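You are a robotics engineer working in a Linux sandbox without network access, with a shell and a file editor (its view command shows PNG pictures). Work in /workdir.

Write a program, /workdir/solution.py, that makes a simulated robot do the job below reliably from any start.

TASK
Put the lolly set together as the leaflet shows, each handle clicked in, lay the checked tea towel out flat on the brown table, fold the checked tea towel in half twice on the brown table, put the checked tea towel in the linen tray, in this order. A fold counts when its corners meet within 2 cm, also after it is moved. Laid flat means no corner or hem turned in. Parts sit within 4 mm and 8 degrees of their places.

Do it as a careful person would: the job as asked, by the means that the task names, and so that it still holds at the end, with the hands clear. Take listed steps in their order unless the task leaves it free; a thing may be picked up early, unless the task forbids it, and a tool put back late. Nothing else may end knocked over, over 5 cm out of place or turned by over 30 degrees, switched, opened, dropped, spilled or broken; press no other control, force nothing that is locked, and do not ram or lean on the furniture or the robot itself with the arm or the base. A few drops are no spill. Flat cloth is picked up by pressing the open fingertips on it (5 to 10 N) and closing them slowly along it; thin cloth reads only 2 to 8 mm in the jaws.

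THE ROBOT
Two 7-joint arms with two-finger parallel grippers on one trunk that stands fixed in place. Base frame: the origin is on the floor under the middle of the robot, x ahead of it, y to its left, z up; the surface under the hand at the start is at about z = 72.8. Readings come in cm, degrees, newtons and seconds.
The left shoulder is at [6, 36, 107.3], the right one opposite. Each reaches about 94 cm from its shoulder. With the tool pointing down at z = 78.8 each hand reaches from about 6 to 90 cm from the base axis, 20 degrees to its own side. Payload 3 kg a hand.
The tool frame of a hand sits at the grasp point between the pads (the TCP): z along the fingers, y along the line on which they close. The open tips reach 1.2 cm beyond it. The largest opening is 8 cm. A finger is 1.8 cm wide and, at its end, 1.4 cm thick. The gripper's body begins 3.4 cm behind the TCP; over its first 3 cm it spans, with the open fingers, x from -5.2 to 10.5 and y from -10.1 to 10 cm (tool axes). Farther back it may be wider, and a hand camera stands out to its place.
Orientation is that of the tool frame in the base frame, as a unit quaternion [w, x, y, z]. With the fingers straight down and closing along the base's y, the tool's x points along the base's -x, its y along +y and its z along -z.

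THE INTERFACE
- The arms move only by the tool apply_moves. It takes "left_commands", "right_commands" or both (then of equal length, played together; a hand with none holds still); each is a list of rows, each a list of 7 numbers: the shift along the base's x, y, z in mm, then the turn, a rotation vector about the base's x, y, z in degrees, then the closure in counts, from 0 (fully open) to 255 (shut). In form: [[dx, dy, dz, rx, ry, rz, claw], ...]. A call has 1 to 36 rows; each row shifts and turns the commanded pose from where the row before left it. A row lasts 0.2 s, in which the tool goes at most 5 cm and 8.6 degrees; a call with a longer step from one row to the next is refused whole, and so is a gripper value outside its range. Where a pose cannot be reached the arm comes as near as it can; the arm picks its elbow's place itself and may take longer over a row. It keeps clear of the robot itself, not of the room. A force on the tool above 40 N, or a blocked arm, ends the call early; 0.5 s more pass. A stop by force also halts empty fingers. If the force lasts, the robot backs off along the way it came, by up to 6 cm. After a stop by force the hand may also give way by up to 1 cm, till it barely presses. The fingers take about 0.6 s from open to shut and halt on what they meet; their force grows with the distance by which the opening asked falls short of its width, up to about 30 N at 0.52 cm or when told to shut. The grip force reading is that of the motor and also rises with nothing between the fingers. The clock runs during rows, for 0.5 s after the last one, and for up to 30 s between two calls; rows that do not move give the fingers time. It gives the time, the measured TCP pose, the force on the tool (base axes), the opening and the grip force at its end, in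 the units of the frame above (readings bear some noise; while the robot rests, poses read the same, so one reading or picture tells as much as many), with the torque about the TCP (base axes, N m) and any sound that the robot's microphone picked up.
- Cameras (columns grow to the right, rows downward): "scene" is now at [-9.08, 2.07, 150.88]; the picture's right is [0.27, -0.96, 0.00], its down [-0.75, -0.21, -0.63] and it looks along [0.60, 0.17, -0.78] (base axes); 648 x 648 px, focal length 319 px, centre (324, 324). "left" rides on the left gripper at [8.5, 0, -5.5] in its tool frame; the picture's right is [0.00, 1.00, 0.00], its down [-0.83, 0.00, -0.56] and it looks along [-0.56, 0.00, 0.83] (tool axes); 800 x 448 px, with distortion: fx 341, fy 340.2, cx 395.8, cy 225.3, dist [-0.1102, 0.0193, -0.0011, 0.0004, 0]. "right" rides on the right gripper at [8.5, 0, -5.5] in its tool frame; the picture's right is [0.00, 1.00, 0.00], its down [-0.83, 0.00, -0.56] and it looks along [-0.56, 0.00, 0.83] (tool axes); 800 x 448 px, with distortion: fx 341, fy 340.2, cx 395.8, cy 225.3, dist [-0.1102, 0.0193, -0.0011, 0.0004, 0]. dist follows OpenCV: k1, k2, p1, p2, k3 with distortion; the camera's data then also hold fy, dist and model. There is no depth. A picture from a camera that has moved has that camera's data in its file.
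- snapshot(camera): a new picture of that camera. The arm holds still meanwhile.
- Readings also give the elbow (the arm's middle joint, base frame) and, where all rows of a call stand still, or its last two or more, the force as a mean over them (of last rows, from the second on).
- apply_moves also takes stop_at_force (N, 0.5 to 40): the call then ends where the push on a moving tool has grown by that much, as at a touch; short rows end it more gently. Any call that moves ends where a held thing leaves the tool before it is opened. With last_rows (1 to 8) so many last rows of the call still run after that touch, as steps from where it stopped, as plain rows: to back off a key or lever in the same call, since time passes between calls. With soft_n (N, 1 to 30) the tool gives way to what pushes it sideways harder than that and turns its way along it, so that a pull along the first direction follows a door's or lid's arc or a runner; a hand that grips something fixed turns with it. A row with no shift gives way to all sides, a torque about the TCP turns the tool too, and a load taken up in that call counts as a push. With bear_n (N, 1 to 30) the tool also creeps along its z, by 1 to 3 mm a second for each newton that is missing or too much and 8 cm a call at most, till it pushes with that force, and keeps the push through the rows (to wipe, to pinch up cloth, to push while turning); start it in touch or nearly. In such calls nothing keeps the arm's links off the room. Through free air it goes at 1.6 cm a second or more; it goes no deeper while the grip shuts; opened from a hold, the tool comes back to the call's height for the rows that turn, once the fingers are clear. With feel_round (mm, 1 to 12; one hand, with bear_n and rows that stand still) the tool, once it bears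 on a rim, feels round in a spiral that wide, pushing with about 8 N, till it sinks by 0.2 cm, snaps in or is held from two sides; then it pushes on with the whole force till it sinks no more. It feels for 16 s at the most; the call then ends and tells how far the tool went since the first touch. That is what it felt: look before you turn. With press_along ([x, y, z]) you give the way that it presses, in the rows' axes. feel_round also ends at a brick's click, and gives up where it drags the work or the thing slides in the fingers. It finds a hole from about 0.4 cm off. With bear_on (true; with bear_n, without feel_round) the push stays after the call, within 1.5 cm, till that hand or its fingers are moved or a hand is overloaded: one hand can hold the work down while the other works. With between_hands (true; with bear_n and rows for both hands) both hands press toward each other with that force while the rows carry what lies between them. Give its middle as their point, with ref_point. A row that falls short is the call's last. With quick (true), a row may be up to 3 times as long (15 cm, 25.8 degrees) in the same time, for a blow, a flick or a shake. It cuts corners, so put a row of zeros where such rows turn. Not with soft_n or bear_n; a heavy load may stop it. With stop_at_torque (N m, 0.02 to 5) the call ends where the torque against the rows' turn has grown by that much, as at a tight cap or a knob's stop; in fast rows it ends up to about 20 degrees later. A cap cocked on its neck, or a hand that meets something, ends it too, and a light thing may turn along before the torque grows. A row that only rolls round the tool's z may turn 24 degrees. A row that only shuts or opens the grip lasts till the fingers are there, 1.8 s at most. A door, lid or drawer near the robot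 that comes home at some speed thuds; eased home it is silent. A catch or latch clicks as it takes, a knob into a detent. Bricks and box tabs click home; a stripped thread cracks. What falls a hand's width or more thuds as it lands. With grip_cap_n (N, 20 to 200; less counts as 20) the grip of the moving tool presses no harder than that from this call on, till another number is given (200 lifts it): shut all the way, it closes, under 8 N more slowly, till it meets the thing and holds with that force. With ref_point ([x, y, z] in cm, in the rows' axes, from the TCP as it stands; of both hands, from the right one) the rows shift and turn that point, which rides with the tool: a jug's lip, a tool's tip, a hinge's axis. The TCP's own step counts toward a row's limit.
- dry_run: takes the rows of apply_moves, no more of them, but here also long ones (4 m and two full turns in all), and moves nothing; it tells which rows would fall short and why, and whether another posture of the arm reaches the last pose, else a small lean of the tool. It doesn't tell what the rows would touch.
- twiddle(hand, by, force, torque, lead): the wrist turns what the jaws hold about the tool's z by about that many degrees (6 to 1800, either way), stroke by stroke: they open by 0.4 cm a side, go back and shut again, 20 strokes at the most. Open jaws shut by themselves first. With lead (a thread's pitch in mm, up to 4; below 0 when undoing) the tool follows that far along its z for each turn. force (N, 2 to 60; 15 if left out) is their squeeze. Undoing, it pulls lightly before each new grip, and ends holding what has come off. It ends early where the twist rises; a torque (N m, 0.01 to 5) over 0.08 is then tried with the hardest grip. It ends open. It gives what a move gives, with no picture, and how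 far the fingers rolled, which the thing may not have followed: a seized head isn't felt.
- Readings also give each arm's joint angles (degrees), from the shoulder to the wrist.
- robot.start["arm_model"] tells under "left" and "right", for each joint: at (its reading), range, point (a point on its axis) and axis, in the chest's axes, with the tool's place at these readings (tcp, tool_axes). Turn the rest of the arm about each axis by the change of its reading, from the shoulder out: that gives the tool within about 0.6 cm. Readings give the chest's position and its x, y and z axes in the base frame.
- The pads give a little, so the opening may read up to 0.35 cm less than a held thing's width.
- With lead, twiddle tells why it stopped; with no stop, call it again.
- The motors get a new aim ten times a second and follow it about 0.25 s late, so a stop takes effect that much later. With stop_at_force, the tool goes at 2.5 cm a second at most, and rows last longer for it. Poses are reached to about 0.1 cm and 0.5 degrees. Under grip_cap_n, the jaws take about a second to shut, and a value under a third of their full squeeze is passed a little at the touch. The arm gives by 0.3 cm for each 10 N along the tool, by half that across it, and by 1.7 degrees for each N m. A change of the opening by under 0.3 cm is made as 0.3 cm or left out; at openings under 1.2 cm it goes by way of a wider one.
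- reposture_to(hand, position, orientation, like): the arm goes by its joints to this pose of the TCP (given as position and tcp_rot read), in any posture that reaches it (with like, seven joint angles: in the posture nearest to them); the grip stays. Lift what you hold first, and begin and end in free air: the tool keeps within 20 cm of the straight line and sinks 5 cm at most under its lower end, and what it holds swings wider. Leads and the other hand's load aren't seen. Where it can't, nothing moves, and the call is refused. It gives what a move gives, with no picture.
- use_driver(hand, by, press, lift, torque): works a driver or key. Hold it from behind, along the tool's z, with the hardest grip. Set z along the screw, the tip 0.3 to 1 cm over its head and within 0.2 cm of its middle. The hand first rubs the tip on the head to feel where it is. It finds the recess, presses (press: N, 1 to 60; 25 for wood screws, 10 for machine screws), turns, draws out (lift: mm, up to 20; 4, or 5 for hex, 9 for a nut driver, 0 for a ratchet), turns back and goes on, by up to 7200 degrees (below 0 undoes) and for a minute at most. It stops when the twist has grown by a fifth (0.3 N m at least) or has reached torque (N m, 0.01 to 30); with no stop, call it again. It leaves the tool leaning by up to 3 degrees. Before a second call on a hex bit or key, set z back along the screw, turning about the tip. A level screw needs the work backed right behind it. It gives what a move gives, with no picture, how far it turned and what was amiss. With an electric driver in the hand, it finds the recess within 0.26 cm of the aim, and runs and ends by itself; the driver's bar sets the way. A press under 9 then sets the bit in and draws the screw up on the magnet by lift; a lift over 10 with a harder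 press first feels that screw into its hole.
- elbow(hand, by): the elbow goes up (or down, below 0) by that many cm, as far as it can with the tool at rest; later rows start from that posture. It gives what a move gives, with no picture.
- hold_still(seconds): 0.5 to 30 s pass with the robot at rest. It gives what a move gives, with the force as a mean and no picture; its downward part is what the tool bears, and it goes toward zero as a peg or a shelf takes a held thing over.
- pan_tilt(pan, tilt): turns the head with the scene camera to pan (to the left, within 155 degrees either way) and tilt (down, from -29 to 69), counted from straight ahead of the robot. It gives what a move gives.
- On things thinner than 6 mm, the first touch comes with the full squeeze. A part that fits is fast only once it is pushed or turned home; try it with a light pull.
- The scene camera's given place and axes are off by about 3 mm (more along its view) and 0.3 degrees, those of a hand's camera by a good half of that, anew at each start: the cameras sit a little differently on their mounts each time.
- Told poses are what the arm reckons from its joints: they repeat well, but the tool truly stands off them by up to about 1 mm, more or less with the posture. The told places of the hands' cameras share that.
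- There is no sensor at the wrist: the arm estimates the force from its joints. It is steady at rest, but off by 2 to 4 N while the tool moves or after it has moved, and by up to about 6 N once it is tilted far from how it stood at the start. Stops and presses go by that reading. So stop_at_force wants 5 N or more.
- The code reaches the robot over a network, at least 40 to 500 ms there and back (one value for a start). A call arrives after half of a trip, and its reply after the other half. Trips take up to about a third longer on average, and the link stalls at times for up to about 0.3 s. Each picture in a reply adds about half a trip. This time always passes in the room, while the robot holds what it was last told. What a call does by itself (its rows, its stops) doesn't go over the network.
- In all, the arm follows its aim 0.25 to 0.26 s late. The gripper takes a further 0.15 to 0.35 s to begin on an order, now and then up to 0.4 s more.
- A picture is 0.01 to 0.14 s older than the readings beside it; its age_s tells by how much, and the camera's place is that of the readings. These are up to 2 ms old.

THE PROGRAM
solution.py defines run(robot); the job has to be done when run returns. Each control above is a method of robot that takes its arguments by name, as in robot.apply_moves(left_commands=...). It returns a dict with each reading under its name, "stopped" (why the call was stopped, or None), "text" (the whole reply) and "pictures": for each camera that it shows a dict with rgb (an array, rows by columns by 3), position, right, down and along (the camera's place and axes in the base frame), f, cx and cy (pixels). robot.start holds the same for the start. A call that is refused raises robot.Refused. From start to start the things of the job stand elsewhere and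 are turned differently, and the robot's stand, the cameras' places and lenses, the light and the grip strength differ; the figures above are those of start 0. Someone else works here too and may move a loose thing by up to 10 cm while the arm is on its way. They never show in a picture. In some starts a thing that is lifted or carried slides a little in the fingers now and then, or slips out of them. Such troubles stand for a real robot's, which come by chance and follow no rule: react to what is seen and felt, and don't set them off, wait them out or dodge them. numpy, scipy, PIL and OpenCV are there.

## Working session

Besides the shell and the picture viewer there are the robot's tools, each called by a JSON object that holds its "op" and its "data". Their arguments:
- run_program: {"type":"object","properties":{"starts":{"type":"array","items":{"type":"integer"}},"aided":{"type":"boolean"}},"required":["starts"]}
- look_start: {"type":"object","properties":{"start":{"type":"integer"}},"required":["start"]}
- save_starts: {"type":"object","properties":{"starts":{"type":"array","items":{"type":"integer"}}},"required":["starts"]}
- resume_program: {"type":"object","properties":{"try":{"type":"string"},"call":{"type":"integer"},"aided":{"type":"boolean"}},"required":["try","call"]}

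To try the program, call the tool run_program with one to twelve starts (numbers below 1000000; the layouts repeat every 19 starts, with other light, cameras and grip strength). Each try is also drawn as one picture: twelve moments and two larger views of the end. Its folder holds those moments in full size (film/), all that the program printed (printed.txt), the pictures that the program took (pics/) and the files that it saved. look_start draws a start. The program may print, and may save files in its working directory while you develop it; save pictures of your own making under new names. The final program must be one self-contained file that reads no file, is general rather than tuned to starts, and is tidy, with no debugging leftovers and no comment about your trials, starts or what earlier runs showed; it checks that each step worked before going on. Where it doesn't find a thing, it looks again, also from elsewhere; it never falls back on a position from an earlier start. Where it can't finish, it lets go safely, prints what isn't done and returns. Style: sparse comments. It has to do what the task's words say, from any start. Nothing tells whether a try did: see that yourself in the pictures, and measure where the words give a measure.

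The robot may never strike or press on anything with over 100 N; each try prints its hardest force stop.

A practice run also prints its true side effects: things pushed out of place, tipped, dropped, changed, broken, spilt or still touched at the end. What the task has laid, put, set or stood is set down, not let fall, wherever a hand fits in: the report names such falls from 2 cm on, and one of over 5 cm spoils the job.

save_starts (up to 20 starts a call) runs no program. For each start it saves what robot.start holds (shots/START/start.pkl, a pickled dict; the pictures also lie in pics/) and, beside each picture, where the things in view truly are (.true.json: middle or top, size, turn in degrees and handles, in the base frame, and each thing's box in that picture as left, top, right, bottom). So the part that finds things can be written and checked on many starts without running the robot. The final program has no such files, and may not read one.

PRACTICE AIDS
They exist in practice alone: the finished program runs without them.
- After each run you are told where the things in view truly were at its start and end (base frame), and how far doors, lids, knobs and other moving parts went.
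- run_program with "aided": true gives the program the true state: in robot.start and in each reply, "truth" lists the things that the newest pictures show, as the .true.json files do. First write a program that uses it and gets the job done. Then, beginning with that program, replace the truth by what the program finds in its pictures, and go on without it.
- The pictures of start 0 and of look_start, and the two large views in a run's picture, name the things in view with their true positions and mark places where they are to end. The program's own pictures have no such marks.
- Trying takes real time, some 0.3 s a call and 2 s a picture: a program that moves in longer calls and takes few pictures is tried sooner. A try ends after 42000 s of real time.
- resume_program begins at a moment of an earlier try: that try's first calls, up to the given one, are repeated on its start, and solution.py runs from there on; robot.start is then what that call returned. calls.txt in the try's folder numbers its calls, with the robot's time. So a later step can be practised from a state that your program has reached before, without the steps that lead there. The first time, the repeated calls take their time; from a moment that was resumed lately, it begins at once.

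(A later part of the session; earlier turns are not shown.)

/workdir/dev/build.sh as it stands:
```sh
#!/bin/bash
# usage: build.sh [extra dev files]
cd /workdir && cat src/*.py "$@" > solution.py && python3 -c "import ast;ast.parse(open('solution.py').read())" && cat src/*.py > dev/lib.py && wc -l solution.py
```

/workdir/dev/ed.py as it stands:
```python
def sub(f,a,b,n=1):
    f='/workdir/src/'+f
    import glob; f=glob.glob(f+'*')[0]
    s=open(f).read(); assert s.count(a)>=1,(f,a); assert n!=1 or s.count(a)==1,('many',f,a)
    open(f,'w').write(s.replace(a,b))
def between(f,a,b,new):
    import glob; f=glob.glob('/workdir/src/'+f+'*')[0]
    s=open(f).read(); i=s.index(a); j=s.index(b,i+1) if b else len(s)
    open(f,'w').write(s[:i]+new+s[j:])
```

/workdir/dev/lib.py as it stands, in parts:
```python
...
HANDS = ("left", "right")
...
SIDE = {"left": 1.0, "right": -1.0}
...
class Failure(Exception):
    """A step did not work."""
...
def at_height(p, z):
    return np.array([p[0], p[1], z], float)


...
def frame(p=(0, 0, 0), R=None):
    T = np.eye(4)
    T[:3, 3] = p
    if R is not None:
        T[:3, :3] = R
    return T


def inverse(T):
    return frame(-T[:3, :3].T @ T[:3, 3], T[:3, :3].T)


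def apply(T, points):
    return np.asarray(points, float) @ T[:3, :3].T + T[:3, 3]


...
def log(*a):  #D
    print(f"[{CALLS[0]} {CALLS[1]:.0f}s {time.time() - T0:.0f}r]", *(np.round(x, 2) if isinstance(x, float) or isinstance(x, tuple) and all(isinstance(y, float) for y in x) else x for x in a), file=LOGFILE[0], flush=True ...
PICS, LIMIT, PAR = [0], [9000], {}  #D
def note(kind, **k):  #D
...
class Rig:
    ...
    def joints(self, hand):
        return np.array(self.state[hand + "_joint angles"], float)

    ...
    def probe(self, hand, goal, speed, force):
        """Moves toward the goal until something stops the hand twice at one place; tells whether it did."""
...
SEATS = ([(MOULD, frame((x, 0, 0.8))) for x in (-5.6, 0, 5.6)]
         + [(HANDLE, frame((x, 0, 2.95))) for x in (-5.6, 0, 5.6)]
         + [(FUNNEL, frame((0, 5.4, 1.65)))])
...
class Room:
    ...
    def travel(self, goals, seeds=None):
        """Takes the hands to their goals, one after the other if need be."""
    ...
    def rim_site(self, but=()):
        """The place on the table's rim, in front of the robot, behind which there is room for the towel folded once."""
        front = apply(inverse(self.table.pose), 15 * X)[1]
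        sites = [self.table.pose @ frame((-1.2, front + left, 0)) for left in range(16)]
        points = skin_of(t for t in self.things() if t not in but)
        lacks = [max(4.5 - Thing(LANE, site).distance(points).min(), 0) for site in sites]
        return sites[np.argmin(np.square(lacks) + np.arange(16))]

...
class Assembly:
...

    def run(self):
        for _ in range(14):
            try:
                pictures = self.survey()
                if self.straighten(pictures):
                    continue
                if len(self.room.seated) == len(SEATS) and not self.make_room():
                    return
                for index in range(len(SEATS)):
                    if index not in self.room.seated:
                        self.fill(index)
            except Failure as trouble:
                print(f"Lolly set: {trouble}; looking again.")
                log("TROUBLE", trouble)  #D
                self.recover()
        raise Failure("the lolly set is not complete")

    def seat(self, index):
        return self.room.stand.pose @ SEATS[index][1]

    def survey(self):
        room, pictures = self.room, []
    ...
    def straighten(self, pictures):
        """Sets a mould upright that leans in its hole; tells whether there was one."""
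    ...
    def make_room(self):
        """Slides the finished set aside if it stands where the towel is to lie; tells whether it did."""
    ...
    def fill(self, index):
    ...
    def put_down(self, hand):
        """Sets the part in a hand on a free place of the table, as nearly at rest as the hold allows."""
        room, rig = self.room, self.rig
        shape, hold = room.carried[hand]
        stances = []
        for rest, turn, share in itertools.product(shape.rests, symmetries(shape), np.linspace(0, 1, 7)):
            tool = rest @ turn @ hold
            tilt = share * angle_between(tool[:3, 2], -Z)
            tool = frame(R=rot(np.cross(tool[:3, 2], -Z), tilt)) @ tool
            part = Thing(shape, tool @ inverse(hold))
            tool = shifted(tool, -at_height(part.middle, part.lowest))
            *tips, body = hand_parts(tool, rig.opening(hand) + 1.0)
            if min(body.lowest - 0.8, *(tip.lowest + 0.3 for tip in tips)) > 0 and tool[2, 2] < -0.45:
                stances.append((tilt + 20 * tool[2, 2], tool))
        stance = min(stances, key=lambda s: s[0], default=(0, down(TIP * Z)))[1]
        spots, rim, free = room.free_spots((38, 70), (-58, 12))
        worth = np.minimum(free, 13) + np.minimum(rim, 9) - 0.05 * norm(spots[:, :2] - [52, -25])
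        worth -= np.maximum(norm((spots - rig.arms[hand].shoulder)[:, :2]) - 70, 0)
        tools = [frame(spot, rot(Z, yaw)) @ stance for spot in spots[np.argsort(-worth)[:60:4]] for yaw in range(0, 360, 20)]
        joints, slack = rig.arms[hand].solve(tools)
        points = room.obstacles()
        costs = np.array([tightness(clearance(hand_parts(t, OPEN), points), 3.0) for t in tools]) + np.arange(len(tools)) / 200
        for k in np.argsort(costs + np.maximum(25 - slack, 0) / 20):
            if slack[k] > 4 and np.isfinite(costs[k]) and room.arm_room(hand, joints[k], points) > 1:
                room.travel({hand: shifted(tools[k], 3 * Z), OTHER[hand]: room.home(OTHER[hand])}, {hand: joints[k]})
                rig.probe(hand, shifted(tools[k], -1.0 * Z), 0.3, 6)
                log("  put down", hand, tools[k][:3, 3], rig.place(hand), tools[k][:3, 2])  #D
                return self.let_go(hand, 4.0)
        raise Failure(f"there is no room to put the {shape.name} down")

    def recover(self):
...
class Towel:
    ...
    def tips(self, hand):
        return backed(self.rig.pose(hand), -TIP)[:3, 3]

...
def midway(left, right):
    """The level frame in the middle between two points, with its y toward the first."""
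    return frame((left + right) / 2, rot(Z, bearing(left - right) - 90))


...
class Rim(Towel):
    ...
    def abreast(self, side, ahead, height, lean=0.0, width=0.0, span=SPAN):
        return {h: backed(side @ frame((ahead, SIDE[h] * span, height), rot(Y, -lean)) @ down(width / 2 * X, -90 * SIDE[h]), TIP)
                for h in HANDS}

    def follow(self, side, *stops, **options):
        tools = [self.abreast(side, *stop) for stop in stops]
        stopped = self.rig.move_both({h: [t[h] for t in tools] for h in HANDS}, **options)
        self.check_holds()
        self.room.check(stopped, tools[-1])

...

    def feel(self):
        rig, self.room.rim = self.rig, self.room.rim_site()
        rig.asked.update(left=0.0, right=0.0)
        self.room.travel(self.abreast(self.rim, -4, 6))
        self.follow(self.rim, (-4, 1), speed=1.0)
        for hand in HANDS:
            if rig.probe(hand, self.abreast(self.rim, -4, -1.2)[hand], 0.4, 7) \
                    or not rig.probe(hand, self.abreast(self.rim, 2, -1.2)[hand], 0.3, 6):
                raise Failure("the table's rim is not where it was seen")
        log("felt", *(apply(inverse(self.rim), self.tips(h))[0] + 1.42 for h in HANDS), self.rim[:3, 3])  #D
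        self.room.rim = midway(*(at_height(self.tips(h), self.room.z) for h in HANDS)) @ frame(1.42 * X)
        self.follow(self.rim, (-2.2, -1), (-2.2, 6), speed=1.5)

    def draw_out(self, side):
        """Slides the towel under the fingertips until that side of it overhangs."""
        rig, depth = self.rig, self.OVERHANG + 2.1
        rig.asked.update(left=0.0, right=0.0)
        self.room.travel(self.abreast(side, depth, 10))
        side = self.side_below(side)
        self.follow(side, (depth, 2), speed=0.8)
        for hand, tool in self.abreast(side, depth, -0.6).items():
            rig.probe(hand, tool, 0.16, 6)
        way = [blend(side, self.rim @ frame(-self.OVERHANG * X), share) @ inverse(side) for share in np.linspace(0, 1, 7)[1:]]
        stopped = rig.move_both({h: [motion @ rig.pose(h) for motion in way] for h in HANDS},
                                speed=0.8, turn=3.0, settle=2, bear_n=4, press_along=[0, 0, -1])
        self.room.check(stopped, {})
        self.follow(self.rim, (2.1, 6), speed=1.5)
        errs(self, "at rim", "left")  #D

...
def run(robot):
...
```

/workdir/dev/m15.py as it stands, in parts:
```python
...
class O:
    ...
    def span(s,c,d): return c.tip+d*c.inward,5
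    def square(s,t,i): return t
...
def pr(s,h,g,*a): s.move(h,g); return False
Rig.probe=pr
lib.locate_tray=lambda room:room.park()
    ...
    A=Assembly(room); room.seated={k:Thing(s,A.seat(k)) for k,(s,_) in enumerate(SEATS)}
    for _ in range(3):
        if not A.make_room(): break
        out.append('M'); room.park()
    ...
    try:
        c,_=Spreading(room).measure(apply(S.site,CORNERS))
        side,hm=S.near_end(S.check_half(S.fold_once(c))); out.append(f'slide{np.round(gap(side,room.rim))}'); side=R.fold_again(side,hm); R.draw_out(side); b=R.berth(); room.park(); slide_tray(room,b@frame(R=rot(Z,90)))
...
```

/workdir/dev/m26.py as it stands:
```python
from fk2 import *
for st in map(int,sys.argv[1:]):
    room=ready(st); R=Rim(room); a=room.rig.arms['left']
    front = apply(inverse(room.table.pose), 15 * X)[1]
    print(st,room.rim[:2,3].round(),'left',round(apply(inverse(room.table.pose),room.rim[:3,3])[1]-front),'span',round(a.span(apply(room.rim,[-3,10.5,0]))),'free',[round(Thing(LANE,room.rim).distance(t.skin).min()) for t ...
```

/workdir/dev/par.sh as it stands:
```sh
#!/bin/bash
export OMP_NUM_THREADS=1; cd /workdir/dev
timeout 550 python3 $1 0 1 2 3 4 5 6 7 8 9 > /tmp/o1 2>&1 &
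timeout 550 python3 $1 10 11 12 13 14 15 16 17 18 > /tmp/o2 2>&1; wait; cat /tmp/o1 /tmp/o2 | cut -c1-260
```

```bash
cd /workdir/dev; cat > e.py <<'E'
from ed import *
sub('18','''        return sites[np.argmin(np.square(lacks) + np.arange(16))]''','''        cramps = [max(29 - self.elbow_room(site), 0) for site in sites]
        return sites[np.argmin(np.square(lacks) + np.square(cramps) + np.arange(16))]

    def elbow_room(self, site):
        return min(self.rig.arms[h].span(apply(site, [-3, 10.5 * SIDE[h], 0])) for h in HANDS)''')
between('35','    def feel(self','    def draw_out','''    def feel(self):
        room, rig, site = self.room, self.rig, self.room.rim_site()
        seen = max((site @ frame(left * Y) for left in range(-12, 7)), key=room.elbow_room)
        rig.asked.update(left=0.0, right=0.0)
        room.travel(self.abreast(seen, 0, 10))
        self.follow(seen, (-3.5, 2), speed=1.0)
        for hand in HANDS:
            if rig.probe(hand, self.abreast(seen, -3.5, -1.2)[hand], 0.4, 7) \\
                    or not rig.probe(hand, self.abreast(seen, 2, -1.2)[hand], 0.3, 6):
                raise Failure("the table's rim is not where it was seen")
        log("felt", *(apply(inverse(seen), self.tips(h))[0] + 1.42 for h in HANDS), site[:3, 3])  #D
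        felt = midway(*(at_height(self.tips(h), room.z) for h in HANDS)) @ frame(1.42 * X)
        room.rim = felt @ frame((inverse(felt) @ site)[1, 3] * Y)
        self.follow(felt, (-2.2, -1), (-2.2, 2), (0, 10), speed=1.5)

''')
between('22','    def run(self):','    def seat(self','''    def run(self):
        troubled = False
        for _ in range(24):
            try:
                if troubled:
                    self.recover()
                troubled, pictures = False, self.survey()
                if self.straighten(pictures):
                    continue
                if len(self.room.seated) == len(SEATS) and not self.make_room():
                    return
                for index in range(len(SEATS)):
                    if index not in self.room.seated:
                        self.fill(index)
            except Failure as trouble:
                print(f"Lolly set: {trouble}; looking again.")
                log("TROUBLE", trouble)  #D
                troubled = True
        raise Failure("the lolly set is not complete")

''')
sub('22','np.argsort(costs + np.maximum(25 - slack, 0) / 20):','np.argsort(costs + np.maximum(25 - slack, 0) / 20 + (np.abs(joints - rig.joints(hand)).max(1) / 120) ** 2):')
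sub('36','for _ in range(3):\n        corners = Spreading','for _ in range(PAR.get("tries", 3)):\n        corners = Spreading')
E
python3 e.py; ./build.sh; grep -h felt ../runs/086*/log.txt | grep -v plug; ./par.sh m26.py | grep "^1[01] \|^[06] "; sed -i 's/    try:\n        c,_/X/; s/        c,_=Spreading/        R.room.rim=room.rim_site(); c,_=Spreading/' m15.py; ./par.sh m15.py
```

```text
2751 solution.py
[340 789s 936r] felt 0.3 0.5 [43.25 -6.   73.11]
[303 632s 838r] felt -0.51 -0.37 [39.99  2.63 73.12]
[361 715s 875r] felt 0.44 0.42 [40.34 -5.04 72.65]
[336 775s 914r] felt 1.53 1.38 [39.79 -5.61 72.84]
[309 716s 827r] felt -0.46 0.12 [41.87  4.62 73.97]
[354 791s 929r] felt 1.64 1.84 [33.48 -3.68 72.11]
[307 675s 703r] felt 0.65 0.94 [35.94  3.88 72.31]
[353 880s 1028r] felt 1.57 1.33 [33.47 -3.92 72.21]
[358 740s 798r] felt 0.63 0.89 [29.55 -2.89 72.76]
[336 812s 962r] felt 0.77 0.82 [25.55 -0.14 72.22]
0 [36.  4.] left 0 span 33 free [14, 4, 4, 31] [6, 10, 12, 13, 21, 13, 13, 19, 21, 20]
6 [33.  5.] left 1 span 31 free [12, 4, 15, 30] [2, 6, 8, 8, 19, 10, 8, 14, 16, 15]
10 [37. 14.] left 8 span 28 free [27, 3, 15, 26] [-11, 2, 4, 5, 15, 5, -30, 3, 12, 14]
11 [33.  4.] left 0 span 31 free [24, 11, 2, 19] [2, 6, 8, 8, 20, 11, 8, 14, 16, 15]
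Traceback (most recent call last):
  File "/workdir/dev/m15.py", line 40, in <module>
    side,hm=S.near_end(S.check_half(S.fold_once(c))); out.append(f'slide{np.round(gap(side,room.rim))}'); side=R.fold_again(side,hm); R.draw_out(side); b=R.berth(); room.park(); slide_tray(room,b@frame(R=rot(Z,90)))
                                                                                                               ~~~~~~~~~~~~^^^^^^^^^
  File "/workdir/dev/lib.py", line 2609, in fold_again
    self.check_packet(side)
    ~~~~~~~~~~~~~~~~~^^^^^^
  File "/workdir/dev/lib.py", line 2576, in check_packet
    hems = [apply(inverse(side), Outline(self.room, self.rig.look(hand), floor + 0.5).hems) for hand in HANDS]
                                 ^^^^^^^^^^^^^^^^^^^^^^^^^^^^^^^^^^^^^^^^^^^^^^^^^^^^^^^^^
AttributeError: 'O' object has no attribute 'hems'
Traceback (most recent call last):
  File "/workdir/dev/m15.py", line 40, in <module>
    side,hm=S.near_end(S.check_half(S.fold_once(c))); out.append(f'slide{np.round(gap(side,room.rim))}'); side=R.fold_again(side,hm); R.draw_out(side); b=R.berth(); room.park(); slide_tray(room,b@frame(R=rot(Z,90)))
                                                                                                               ~~~~~~~~~~~~^^^^^^^^^
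  File "/workdir/dev/lib.py", line 2609, in fold_again
    self.check_packet(side)
    ~~~~~~~~~~~~~~~~~^^^^^^
  File "/workdir/dev/lib.py", line 2576, in check_packet
    hems = [apply(inverse(side), Outline(self.room, self.rig.look(hand), floor + 0.5).hems) for hand in HANDS]
                                 ^^^^^^^^^^^^^^^^^^^^^^^^^^^^^^^^^^^^^^^^^^^^^^^^^^^^^^^^^
AttributeError: 'O' object has no attribute 'hems'Traceback (most recent call last):
  File "/workdir/dev/e.py", line 45, in <module>
    sub('36','for _ in range(3):\n        corners = Spreading','for _ in range(PAR.get("tries", 3)):\n        corners = Spreading')
    ~~~^^^^^^^^^^^^^^^^^^^^^^^^^^^^^^^^^^^^^^^^^^^^^^^^^^^^^^^^^^^^^^^^^^^^^^^^^^^^^^^^^^^^^^^^^^^^^^^^^^^^^^^^^^^^^^^^^^^^^^^^^^^^
  File "/workdir/dev/ed.py", line 4, in sub
    s=open(f).read(); assert s.count(a)>=1,(f,a); assert n!=1 or s.count(a)==1,('many',f,a)
                             ^^^^^^^^^^^^^
AssertionError: ('/workdir/src/36_stow.py', 'for _ in range(3):\n        corners = Spreading')
```

```bash
cd /workdir/dev; cat > e.py <<'E'
from ed import *
sub('90','for _ in range(3):\n        corners = Spreading','for _ in range(PAR.get("tries", 3)):\n        corners = Spreading')
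sub('01','[0], [9000], {}','[0], [5400], dict(spreads=3, tries=1, rounds=7)')
E
python3 e.py; ./build.sh; sed -i 's/^Rig.probe=pr/Rig.probe=pr; Rim.check_packet=lambda *a:None/' m15.py; ./par.sh m15.py
```

```text
2751 solution.py
0 M rim[36.  4.] free 14,4,12 P0/0<3> . . . slide[15. 60.] !(4.6, 2)3.0<1> berth 1.3 [34. 20.] 10 31
1 M rim[40. -4.] free 18,9,13 P12/24<4> 12/0. 0/25. 0/40. slide[ 9. 15.] berth 0.9 [26. 32.] 0 30
2 M rim[35.  0.] free 25,15,13 P0/0<3> 0/12<4> 12/0. 25/0. slide[ 8. 15.] berth 0.8 [20. 34.] 30 30
3 M rim[36.  4.] free 22,16,12 P0/12<6> . . 12/0. slide[11. 30.] berth 1.0 [24. 26.] 30 30
4 M rim[33. -4.] free 19,7,12 P0/0<4> . . 0/25. slide[11. 15.] berth 0.9 [32. 32.] 0 33
5 M rim[30. -3.] free 19,10,14 P0/0<9> . . 0/12. slide[10. 15.] berth 0.9 [30. 40.] 10 30
6 M rim[33.  5.] free 12,4,12 P0/12<6> <4> . 12/0. slide[11. 30.] berth 1.1 [38. 16.] 10 22
7 rim[41. -4.] free 31,22,14 P12/0<5> 12/0<4> 0/12. 0/25. slide[ 8. 15.] berth 1.0 [22. 36.] 10 22
8 M rim[34. -0.] free 27,20,13 P0/0<3> 0/12. 12/0. 25/0. slide[ 8. 15.] berth 0.9 [20. 36.] 30 30
9 rim[26. -0.] free 29,22,13 P0/0<6> 0/12. 12/0. 25/0. slide[ 8. 15.] berth 0.9 [30. 34.] 40 29
10 rim[37. 14.] free 27,3,26 P0/12<5> 0/12. . . slide[11. 30.] berth 1.3 [36.  4.] 20 21
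11 M rim[33.  4.] free 24,11,12 P0/0<6> . . 12/0. slide[11. 30.] berth 0.9 [30. 18.] 30 30
12 M rim[43. -6.] free 27,19,11 P12/0<3> 12/0<3> 0/12. 0/40. slide[ 8. 15.] berth 0.8 [18. 38.] 10 23
13 M rim[40.  3.] free 18,8,13 P0/12<4> <3> 12/0. 25/0. slide[11. 30.] berth 1.1 [30. 22.] 0 30
14 M rim[40. -5.] free 30,22,12 P12/0<5> . 0/12. 0/25. slide[12. 30.] berth 0.8 [28. 34.] 0 23
15 M rim[40. -6.] free 20,10,12 P12/12<3> 12/0. 0/12. 0/25. slide[ 9. 15.] berth 0.9 [28. 34.] 0 24
16 M rim[38. -2.] free 16,4,13 P12/24<5> 12/0<4> 0/12. 0/25. slide[6. 0.] berth 1.0 [32. 30.] 0 33
17 M rim[38.  3.] free 12,4,12 P0/12<3> 0/12. . 40/0. slide[12. 30.] berth 1.1 [32. 22.] 10 23
18 M rim[39. -5.] free 35,24,12 P24/0<6> 12/0. 0/12. 0/25. slide[ 8. 15.] berth 0.9 [26. 32.] 0 24
```

{"op": "run_program", "data": {"starts": [3,5,12,13,14,15,0,9,10,11,16,6], "aided": true}}

```text
start 3: the program ran to its end; ended at 1266 s after 511 calls; force stops 2, the hardest at 40 N; side effects: none; picture: runs/098_start3/film.png
truly, at the start (base frame, cm): lolly stand middle [63.0, -27.6, 74.4], turned -85.0 degrees; filling funnel middle [51.0, -14.8, 75.0], turned -75.0 degrees; lolly mould middle [49.4, -27.3, 75.9], turned -84.0 degrees; lolly mould middle [51.5, -33.3, 75.9], turned -75.0 degrees; lolly mould middle [51.5, -40.9, 75.9], turned -77.0 degrees; lolly handle middle [61.5, -1.7, 73.9], turned 158.0 degrees; lolly handle middle [60.4, -46.4, 73.9], turned 132.0 degrees; lolly handle middle [71.0, -12.3, 73.9], turned -178.0 degrees; checked tea towel middle [54.2, 15.1, 74.5], its own corners [[47.0, 10.7, 73.2], [54.8, 3.4, 72.3], [64.9, 24.6, 72.3], [46.8, 21.0, 74.9]], 21% lying open; brown table top [71.8, 11.7, 72.3], turned -79.0 degrees; tray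 top [53.4, 56.0, 72.9], turned -96.0 degrees; drying block middle [75.9, -26.7, 73.8], turned -79.0 degrees
truly, at the end (base frame, cm): lolly stand middle [63.1, -35.6, 74.4], turned -84.0 degrees; filling funnel middle [66.8, -35.2, 76.6], turned 38.0 degrees; lolly mould middle [60.9, -30.2, 76.7], turned -84.0 degrees; lolly mould middle [61.4, -35.8, 76.7], turned -84.0 degrees; lolly mould middle [62.0, -41.4, 76.7], turned -84.0 degrees; lolly handle middle [60.9, -30.5, 79.6], turned 96.0 degrees; lolly handle middle [62.0, -41.4, 79.6], turned 96.0 degrees; lolly handle middle [61.4, -35.8, 79.6], turned 95.0 degrees; checked tea towel middle [67.7, -0.3, 74.2], its own corners [[59.3, -3.9, 72.8], [63.5, 2.8, 72.3], [71.0, -18.1, 73.3], [62.3, -2.6, 72.3]], 16% lying open; brown table top [71.8, 11.7, 72.3], turned -79.0 degrees; tray top [53.4, 56.0, 72.9], turned -96.0 degrees
Not done: the towel does not come to lie flat

start 5: the program ran to its end; ended at 2966 s after 1157 calls; force stops 2, the hardest at 40 N; side effects: none; picture: runs/098_start5/film.png
truly, at the start (base frame, cm): lolly stand middle [60.4, -19.5, 74.7], turned 81.0 degrees; filling funnel middle [35.9, -26.0, 75.3], turned -92.0 degrees; lolly mould middle [47.7, -21.2, 76.2], turned -92.0 degrees; lolly mould middle [43.5, -29.9, 76.2], turned -131.0 degrees; lolly mould middle [38.1, -48.9, 76.2], turned -92.0 degrees; lolly handle middle [42.8, -33.3, 74.2], turned -168.0 degrees; lolly handle middle [67.0, -39.0, 74.2], turned 25.0 degrees; lolly handle middle [59.2, -55.9, 74.2], turned 117.0 degrees; checked tea towel middle [52.1, 3.1, 74.8], its own corners [[42.5, 1.3, 72.7], [48.6, -10.2, 73.3], [64.3, 8.8, 72.7], [51.7, 16.6, 72.9]], 25%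 lying open; brown table top [66.9, -2.7, 72.6], turned -101.0 degrees; tray top [69.3, 44.1, 73.2], turned -117.0 degrees; drying block middle [56.3, -39.9, 74.1], turned -101.0 degrees; linen tray middle [69.3, 44.1, 74.4], turned -117.0 degrees; lolly set leaflet middle [83.8, -39.8, 85.9], turned -99.0 degrees
truly, at the end (base frame, cm): lolly stand middle [38.5, -43.2, 74.7], turned 80.0 degrees; filling funnel middle [34.8, -42.5, 76.9], turned -120.0 degrees; lolly mould middle [39.1, -49.0, 77.0], turned 79.0 degrees; lolly mould middle [40.1, -43.5, 77.0], turned 81.0 degrees; lolly mould middle [41.0, -38.0, 77.0], turned 80.0 degrees; lolly handle middle [40.1, -43.5, 80.0], turned 81.0 degrees; lolly handle middle [41.0, -38.0, 80.0], turned 80.0 degrees; lolly handle middle [39.1, -49.0, 80.0], turned 80.0 degrees; checked tea towel middle [49.0, 2.8, 72.9], its own corners [[70.4, 23.1, 72.7], [47.0, 29.9, 73.1], [24.0, -15.4, 71.6], [55.2, -22.4, 74.4]], 83% lying open; brown table top [66.9, -2.7, 72.6], turned -101.0 degrees; tray top [69.3, 44.1, 73.2], turned -117.0 degrees
Lolly set: a handle has to be put down where there is more room; looking again.
Lolly set: a handle has to be put down where there is more room; looking again.
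Not done: the towel does not come to lie flat

start 12: the program ran to its end; ended at 2938 s after 1060 calls; force stops 0; side effects: none; picture: runs/098_start12/film.png
truly, at the start (base frame, cm): lolly stand middle [54.6, -48.9, 75.2], turned -92.0 degrees; filling funnel middle [46.9, -25.6, 75.8], turned -81.0 degrees; lolly mould middle [54.1, -29.7, 76.7], turned -94.0 degrees; lolly mould middle [42.5, -43.4, 76.7], turned -106.0 degrees; lolly mould middle [40.8, -54.7, 76.7], turned -67.0 degrees; lolly handle middle [49.8, -66.2, 74.7], turned 57.0 degrees; lolly handle middle [68.7, -27.7, 74.7], turned 33.0 degrees; lolly handle middle [71.2, -66.3, 74.7], turned -37.0 degrees; checked tea towel middle [65.9, -8.3, 75.2], its own corners [[58.9, -14.6, 73.2], [69.7, -19.7, 76.4], [72.1, 2.3, 73.2], [63.0, -4.1, 77.9]], 24% lying open; brown table top [78.6, -14.6, 73.1], turned -102.0 degrees; tray top [74.7, 31.3, 73.7], turned -121.0 degrees; drying block middle [67.5, -51.6, 74.6], turned -102.0 degrees; lolly set leaflet middle [93.2, -49.8, 86.3], turned -103.0 degrees
truly, at the end (base frame, cm): lolly stand middle [52.9, -57.1, 75.2], turned -91.0 degrees; filling funnel middle [56.7, -57.2, 77.4], turned -118.0 degrees; lolly mould middle [51.5, -51.5, 77.5], turned -91.0 degrees; lolly mould middle [51.2, -62.7, 77.5], turned -92.0 degrees; lolly mould middle [51.3, -57.1, 77.5], turned -92.0 degrees; lolly handle middle [51.3, -57.1, 80.4], turned -91.0 degrees; lolly handle middle [51.5, -51.5, 80.4], turned 89.0 degrees; lolly handle middle [51.2, -62.7, 80.4], turned -92.0 degrees; checked tea towel middle [57.1, -13.8, 73.3], its own corners [[44.8, 14.0, 72.7], [71.2, 10.0, 73.5], [59.6, -40.3, 73.2], [36.5,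 -35.6, 72.3]], 84% lying open; brown table top [78.6, -14.6, 73.1], turned -102.0 degrees; tray top [75.1, 32.9, 73.7], turned -117.0 degrees
Lolly set: a handle has to be put down where there is more room; looking again.
Not done: the towel does not come to lie flat

start 13: the program ran to its end; ended at 2897 s after 1138 calls; force stops 1, the hardest at 40 N; side effects: none; picture: runs/098_start13/film.png
truly, at the start (base frame, cm): lolly stand middle [63.2, -24.7, 75.1], turned -84.0 degrees; filling funnel middle [46.2, -9.8, 75.7], turned -95.0 degrees; lolly mould middle [55.9, -9.8, 76.6], turned -90.0 degrees; lolly mould middle [51.9, -18.6, 76.6], turned -96.0 degrees; lolly mould middle [50.9, -37.4, 76.6], turned -78.0 degrees; lolly handle middle [54.1, 0.1, 74.6], turned 65.0 degrees; lolly handle middle [62.6, -42.0, 74.6], turned 114.0 degrees; lolly handle middle [68.7, -7.9, 74.6], turned 146.0 degrees; checked tea towel middle [65.1, 17.1, 75.1], its own corners [[56.9, 12.7, 73.1], [64.3, 4.2, 74.3], [75.3, 28.1, 73.1], [60.7, 28.8, 73.2]], 25% lying open; brown table top [74.2, 15.3, 73.0], turned -84.0 degrees; tray top [60.6, 60.0, 73.6], turned -95.0 degrees; drying block middle [75.0, -23.3, 74.5], turned -84.0 degrees; lolly set leaflet middle [95.6, -16.6, 86.2], turned -72.0 degrees
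truly, at the end (base frame, cm): lolly stand middle [62.8, -34.5, 75.1], turned -85.0 degrees; filling funnel middle [66.5, -34.1, 77.3], turned -175.0 degrees; lolly mould middle [60.7, -29.0, 77.4], turned 96.0 degrees; lolly mould middle [61.3, -34.6, 77.4], turned -85.0 degrees; lolly mould middle [61.7, -40.2, 77.4], turned 96.0 degrees; lolly handle middle [60.7, -29.0, 80.3], turned 96.0 degrees; lolly handle middle [61.7, -40.2, 80.3], turned 95.0 degrees; lolly handle middle [61.3, -34.6, 80.3], turned 95.0 degrees; checked tea towel middle [51.9, 10.7, 73.4], its own corners [[66.5, -13.7, 73.1], [41.8, -13.8, 73.4], [36.8, 33.9, 73.8], [60.1, 37.3, 73.1]], 70% lying open; brown table top [74.2, 15.3, 73.0], turned -84.0 degrees; tray top [60.6, 60.0, 73.6], turned -95.0 degrees
Not done: the towel does not come to lie flat

start 14: the program ran to its end; ended at 2159 s after 887 calls; force stops 0; side effects: du towel is still touched; picture: runs/098_start14/film.png
truly, at the start (base frame, cm): lolly stand middle [58.5, -27.6, 74.7], turned -8.0 degrees; filling funnel middle [40.2, -34.3, 75.3], turned -103.0 degrees; lolly mould middle [39.8, -43.5, 76.2], turned -91.0 degrees; lolly mould middle [40.8, -50.5, 76.2], turned -103.0 degrees; lolly mould middle [39.1, -59.0, 76.2], turned -77.0 degrees; lolly handle middle [49.8, -37.2, 74.2], turned 17.0 degrees; lolly handle middle [48.4, -57.4, 74.2], turned 69.0 degrees; lolly handle middle [63.2, -71.5, 74.2], turned -68.0 degrees; checked tea towel middle [69.2, -8.4, 74.7], its own corners [[61.9, -11.6, 72.7], [72.9, -20.6, 73.9], [77.8, 1.1, 72.8], [65.4, -0.4, 77.3]], 22% lying open; brown table top [75.1, -16.3, 72.6], turned -101.0 degrees; tray top [73.9, 26.3, 73.2], turned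 -111.0 degrees; drying block middle [64.2, -53.3, 74.1], turned -101.0 degrees
truly, at the end (base frame, cm): lolly stand middle [44.6, -55.3, 74.7], turned -7.0 degrees; filling funnel middle [45.1, -51.6, 76.9], turned -134.0 degrees; lolly mould middle [50.0, -57.6, 77.0], turned -7.0 degrees; lolly mould middle [44.5, -56.9, 77.0], turned 173.0 degrees; lolly mould middle [38.9, -56.2, 77.0], turned -7.0 degrees; lolly handle middle [50.0, -57.6, 79.9], turned -7.0 degrees; lolly handle middle [38.9, -56.2, 79.9], turned -7.0 degrees; lolly handle middle [44.5, -56.9, 79.9], turned -7.0 degrees; checked tea towel middle [42.7, 50.8, 93.4], its own corners [[42.6, 43.6, 64.9], [39.9, 56.2, 75.5], [39.4, 49.6, 117.5], [40.4, 50.7, 91.9]], 8% lying open; brown table top [75.1, -16.3, 72.6], turned -101.0 degrees; tray top [75.5, 29.9, 73.2], turned -106.0 degrees
Lolly set: a handle has to be put down where there is more room; looking again.
Lolly set: a handle has to be put down where there is more room; looking again.
Not done: the towel does not come to lie flat

start 15: the program ran to its end; ended at 2277 s after 859 calls; force stops 1, the hardest at 40 N; side effects: du towel is still touched; picture: runs/098_start15/film.png
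truly, at the start (base frame, cm): lolly stand middle [54.6, -35.0, 74.9], turned -114.0 degrees; filling funnel middle [45.9, -16.1, 75.5], turned -112.0 degrees; lolly mould middle [44.5, -30.6, 76.4], turned -105.0 degrees; lolly mould middle [48.0, -49.8, 76.4], turned -118.0 degrees; lolly mould middle [39.8, -34.5, 76.4], turned -111.0 degrees; lolly handle middle [60.7, -20.6, 74.4], turned 177.0 degrees; lolly handle middle [74.2, -28.6, 74.4], turned 101.0 degrees; lolly handle middle [63.5, -58.3, 74.4], turned -44.0 degrees; checked tea towel middle [72.4, 1.5, 74.9], its own corners [[65.0, -5.5, 72.9], [76.4, -12.1, 76.0], [79.9, 12.8, 72.9], [65.2, 17.0, 72.9]], 29% lying open; brown table top [78.0, -6.4, 72.8], turned -103.0 degrees; tray top [72.7, 34.8, 73.4], turned -88.0 degrees; linen tray middle [72.7, 34.8, 74.5], turned -88.0 degrees; drying block middle [65.8, -43.1, 74.3], turned -103.0 degrees
truly, at the end (base frame, cm): lolly stand middle [48.8, -51.2, 74.9], turned -115.0 degrees; filling funnel middle [52.3, -52.7, 77.1], turned -110.0 degrees; lolly mould middle [45.0, -55.7, 77.2], turned -115.0 degrees; lolly mould middle [49.8, -45.5, 77.2], turned 66.0 degrees; lolly mould middle [47.4, -50.5, 77.2], turned 65.0 degrees; lolly handle middle [45.0, -55.7, 80.1], turned 65.0 degrees; lolly handle middle [47.4, -50.5, 80.1], turned 65.0 degrees; lolly handle middle [49.8, -45.5, 80.1], turned 66.0 degrees; checked tea towel middle [42.4, 49.6, 93.2], its own corners [[43.1, 52.9, 76.6], [35.6, 44.8, 65.1], [38.9, 54.0, 89.5], [40.8, 50.0, 120.2]], 13% lying open; brown table top [78.0, -6.4, 72.8], turned -103.0 degrees; tray top [72.7, 34.8, 73.4], turned -88.0 degrees
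Lolly set: the mould has slid too far in the left hand; looking again.
Lolly set: a handle has to be put down where there is more room; looking again.
Not done: the towel does not come to lie flat

start 0: the program ran to its end; ended at 657 s after 388 calls; force stops 0; side effects: none; picture: runs/098_start0/film.png
truly, at the start (base frame, cm): 
truly, at the end (base frame, cm): lolly stand middle [55.8, -8.6, 74.9], turned -73.0 degrees; filling funnel middle [40.7, -8.1, 75.5], turned -70.0 degrees; lolly mould middle [58.3, -19.3, 73.9], turned -164.0 degrees; lolly mould middle [52.6, -3.7, 77.2], turned -73.0 degrees; lolly mould middle [54.2, -9.1, 77.2], turned 107.0 degrees; lolly handle middle [52.0, -34.6, 74.4], turned -165.0 degrees; lolly handle middle [74.9, -30.7, 74.4], turned 120.0 degrees; lolly handle middle [62.8, -33.9, 74.4], turned 167.0 degrees; checked tea towel middle [58.4, 30.6, 74.7], its own corners [[52.8, 24.0, 72.9], [64.5, 16.7, 73.9], [67.5, 44.3, 72.9], [48.9, 38.5, 72.9]], 26% lying open; brown table top [66.5, 24.2, 72.8], turned -80.0 degrees; tray top [52.4, 65.5, 73.4], turned -72.0 degrees
Lolly set: a move was stopped: stopped in row 5 (right hand): the held thing left the tool; the commanded pose is now the measured one; looking again.
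Lolly set: no mould is within reach; looking again.
Lolly set: no mould is within reach; looking again.
Lolly set: no mould is within reach; looking again.
Lolly set: no mould is within reach; looking again.
Lolly set: no mould is within reach; looking again.
Lolly set: no mould is within reach; looking again.
Lolly set: no mould is within reach; looking again.
Lolly set: no mould is within reach; looking again.
Lolly set: no mould is within reach; looking again.
Lolly set: no mould is within reach; looking again.
Lolly set: no mould is within reach; looking again.
Lolly set: no mould is within reach; looking again.
Lolly set: no mould is within reach; looking again.
Lolly set: no mould is within reach; looking again.
Lolly set: no mould is within reach; looking again.
Lolly set: no mould is within reach; looking again.
Lolly set: no mould is within reach; looking again.
Lolly set: no mould is within reach; looking again.
Lolly set: no mould is within reach; looking again.
Lolly set: no mould is within reach; looking again.
Lolly set: no mould is within reach; looking again.
Lolly set: no mould is within reach; looking again.
Lolly set: no mould is within reach; looking again.
Not done: the lolly set is not complete

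start 9: the program ran to its end; ended at 2481 s after 880 calls; force stops 3, the hardest at 53 N; side effects: du towel is still touched; picture: runs/098_start9/film.png
truly, at the start (base frame, cm): 
truly, at the end (base frame, cm): lolly stand middle [46.1, -50.4, 74.3], turned 75.0 degrees; filling funnel middle [42.4, -49.3, 76.5], turned 17.0 degrees; lolly mould middle [46.1, -56.2, 76.6], turned -105.0 degrees; lolly mould middle [49.1, -45.4, 76.6], turned 75.0 degrees; lolly mould middle [47.6, -50.8, 76.6], turned 75.0 degrees; lolly handle middle [46.1, -56.2, 79.5], turned -105.0 degrees; lolly handle middle [47.6, -50.8, 79.5], turned 75.0 degrees; lolly handle middle [49.1, -45.4, 79.5], turned 75.0 degrees; checked tea towel middle [43.4, 49.1, 94.3], its own corners [[43.2, 48.7, 74.4], [35.9, 43.3, 72.3], [39.6, 54.1, 93.3], [40.4, 50.2, 119.4]], 11% lying open; brown table top [62.2, -4.8, 72.2], turned -91.0 degrees; tray top [58.9, 39.5, 72.8], turned -96.0 degrees
Lolly set: a handle has to be put down where there is more room; looking again.
Lolly set: a funnel is not where it was; looking again.
Lolly set: a funnel is not where it was; looking again.
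Not done: the towel does not come to lie flat

start 10: the program ran to its end; ended at 3364 s after 1278 calls; force stops 0; side effects: du towel is still touched; picture: runs/098_start10/film.png
truly, at the start (base frame, cm): 
truly, at the end (base frame, cm): lolly stand middle [78.5, -24.3, 75.0], turned 172.0 degrees; filling funnel middle [78.0, -28.0, 77.2], turned 51.0 degrees; lolly mould middle [78.8, -22.7, 77.3], turned 172.0 degrees; lolly mould middle [73.1, -22.0, 77.5], turned 172.0 degrees; lolly mould middle [84.3, -23.5, 77.3], turned -8.0 degrees; lolly handle middle [78.8, -22.7, 80.2], turned 172.0 degrees; lolly handle middle [84.3, -23.5, 80.2], turned -8.0 degrees; lolly handle middle [72.5, -22.0, 80.3], turned -8.0 degrees; checked tea towel middle [43.9, -48.3, 95.3], its own corners [[39.7, -51.7, 94.8], [40.4, -50.5, 113.0], [45.0, -41.8, 74.8], [44.8, -48.0, 67.1]], 14% lying open; brown table top [69.4, 30.0, 72.9], turned -75.0 degrees; tray top [50.2, 80.6, 73.5], turned -59.0 degrees
Lolly set: a handle has to be put down where there is more room; looking again.
Not done: the towel does not come to lie flat

start 11: the program ran to its end; ended at 2148 s after 1019 calls; force stops 0; side effects: lm mould1 is still touched; picture: runs/098_start11/film.png
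truly, at the start (base frame, cm): 
truly, at the end (base frame, cm): lolly stand middle [61.1, -23.2, 75.9], turned -71.0 degrees; filling funnel middle [40.7, -0.6, 76.5], turned -56.0 degrees; lolly mould middle [57.8, -18.3, 78.2], turned -71.0 degrees; lolly mould middle [43.6, 50.0, 120.7], turned 89.0 degrees; lolly mould middle [61.4, -29.0, 78.2], turned 108.0 degrees; lolly handle middle [53.0, -42.0, 75.4], turned 77.0 degrees; lolly handle middle [46.3, 50.0, 121.8], turned 89.0 degrees; lolly handle middle [57.8, -18.3, 81.1], turned 108.0 degrees; checked tea towel middle [55.4, 20.4, 75.9], its own corners [[51.4, 11.6, 73.9], [62.7, 11.6, 76.2], [56.7, 33.2, 73.9], [42.8, 24.0, 73.9]], 27% lying open; brown table top [67.2, 19.1, 73.8], turned -76.0 degrees; tray top [52.0, 59.5, 74.4], turned -103.0 degrees
Lolly set: the handle does not sit in its place; looking again.
Lolly set: a mould has to be put down where there is more room; looking again.
Lolly set: a mould has to be put down where there is more room; looking again.
Lolly set: a mould has to be put down where there is more room; looking again.
Lolly set: a mould has to be put down where there is more room; looking again.
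Lolly set: a mould has to be put down where there is more room; looking again.
Lolly set: a mould has to be put down where there is more room; looking again.
Lolly set: a mould has to be put down where there is more room; looking again.
Lolly set: a mould has to be put down where there is more room; looking again.
Lolly set: a mould has to be put down where there is more room; looking again.
Lolly set: a mould has to be put down where there is more room; looking again.
Lolly set: a mould has to be put down where there is more room; looking again.
Lolly set: a mould has to be put down where there is more room; looking again.
Lolly set: a mould has to be put down where there is more room; looking again.
Lolly set: a mould has to be put down where there is more room; looking again.
Lolly set: a mould has to be put down where there is more room; looking again.
Lolly set: a mould has to be put down where there is more room; looking again.
Lolly set: a mould has to be put down where there is more room; looking again.
Lolly set: a mould has to be put down where there is more room; looking again.
Lolly set: a mould has to be put down where there is more room; looking again.
Lolly set: a mould has to be put down where there is more room; looking again.
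Lolly set: a mould has to be put down where there is more room; looking again.
Lolly set: a mould has to be put down where there is more room; looking again.
Lolly set: a mould has to be put down where there is more room; looking again.
Not done: the lolly set is not complete

start 16: the program ran to its end; ended at 3915 s after 1404 calls; force stops 5, the hardest at 41 N; side effects: none; picture: runs/098_start16/film.png
truly, at the start (base frame, cm): 
truly, at the end (base frame, cm): lolly stand middle [43.3, -39.7, 74.2], turned 84.0 degrees; filling funnel middle [39.4, -39.4, 76.4], turned -152.0 degrees; lolly mould middle [44.3, -45.4, 76.5], turned -96.0 degrees; lolly mould middle [45.4, -34.2, 76.5], turned -96.0 degrees; lolly mould middle [44.8, -39.8, 76.5], turned 85.0 degrees; lolly handle middle [44.8, -39.8, 79.4], turned 85.0 degrees; lolly handle middle [45.4, -34.2, 79.4], turned -95.0 degrees; lolly handle middle [44.3, -45.4, 79.4], turned 84.0 degrees; checked tea towel middle [63.8, 4.7, 72.4], its own corners [[77.0, 29.9, 72.2], [56.6, 30.0, 72.4], [54.4, -20.6, 72.8], [77.5, -18.7, 74.3]], 79% lying open; brown table top [78.6, 1.7, 72.1], turned -105.0 degrees; linen tray middle [79.1, 45.2, 73.9], turned -92.0 degrees
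Lolly set: the mould has slid too far in the left hand; looking again.
Lolly set: a move was stopped: stopped in row 10 (right hand): the held thing left the tool; the commanded pose is now the measured one; looking again.
Lolly set: a handle has to be put down where there is more room; looking again.
Lolly set: the handle does not go into its place; looking again.
Lolly set: the handle is not to be seen in the right hand; looking again.
Lolly set: a move was stopped: stopped in row 35 (right hand): the held thing left the tool; the commanded pose is now the measured one; looking again.
Lolly set: the handle is not to be seen in the right hand; looking again.
Lolly set: a move was stopped: stopped in row 8 (right hand): the held thing left the tool; the commanded pose is now the measured one; looking again.
Lolly set: a handle did not click in; looking again.
Lolly set: a move was stopped: stopped in row 3 (right hand): the held thing left the tool; the commanded pose is now the measured one; looking again.
Lolly set: a funnel is not where it was; looking again.
Lolly set: a funnel is not where it was; looking again.
Lolly set: a funnel is not where it was; looking again.
Lolly set: the funnel is not to be seen in the right hand; looking again.
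Lolly set: a funnel is not where it was; looking again.
Lolly set: the funnel has slid too far in the right hand; looking again.
Lolly set: a funnel is not where it was; looking again.
Lolly set: a funnel is not where it was; looking again.
EXC TimeoutError()

start 6: the program ran to its end; ended at 1205 s after 534 calls; force stops 1, the hardest at 40 N; side effects: none; picture: runs/098_start6/film.png
truly, at the start (base frame, cm): 
truly, at the end (base frame, cm): lolly stand middle [59.1, -23.2, 75.6], turned -61.0 degrees; filling funnel middle [62.4, -21.4, 77.8], turned 107.0 degrees; lolly mould middle [57.7, -24.0, 77.9], turned 119.0 degrees; lolly mould middle [60.4, -28.9, 77.9], turned 118.0 degrees; lolly mould middle [55.0, -19.1, 77.9], turned -61.0 degrees; lolly handle middle [57.7, -24.0, 80.8], turned -61.0 degrees; lolly handle middle [55.0, -19.1, 80.8], turned 119.0 degrees; lolly handle middle [60.4, -28.9, 80.8], turned -62.0 degrees; checked tea towel middle [60.1, 13.2, 75.8], its own corners [[51.4, 19.4, 74.0], [63.7, 16.9, 73.6], [59.2, 25.5, 73.6], [52.0, 10.1, 76.6]], 17% lying open; brown table top [65.4, 26.1, 73.5], turned -77.0 degrees; tray top [45.3, 71.7, 74.1], turned -57.0 degrees
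Lolly set: a handle has to be put down where there is more room; looking again.
Not done: the towel does not come to lie flat
```

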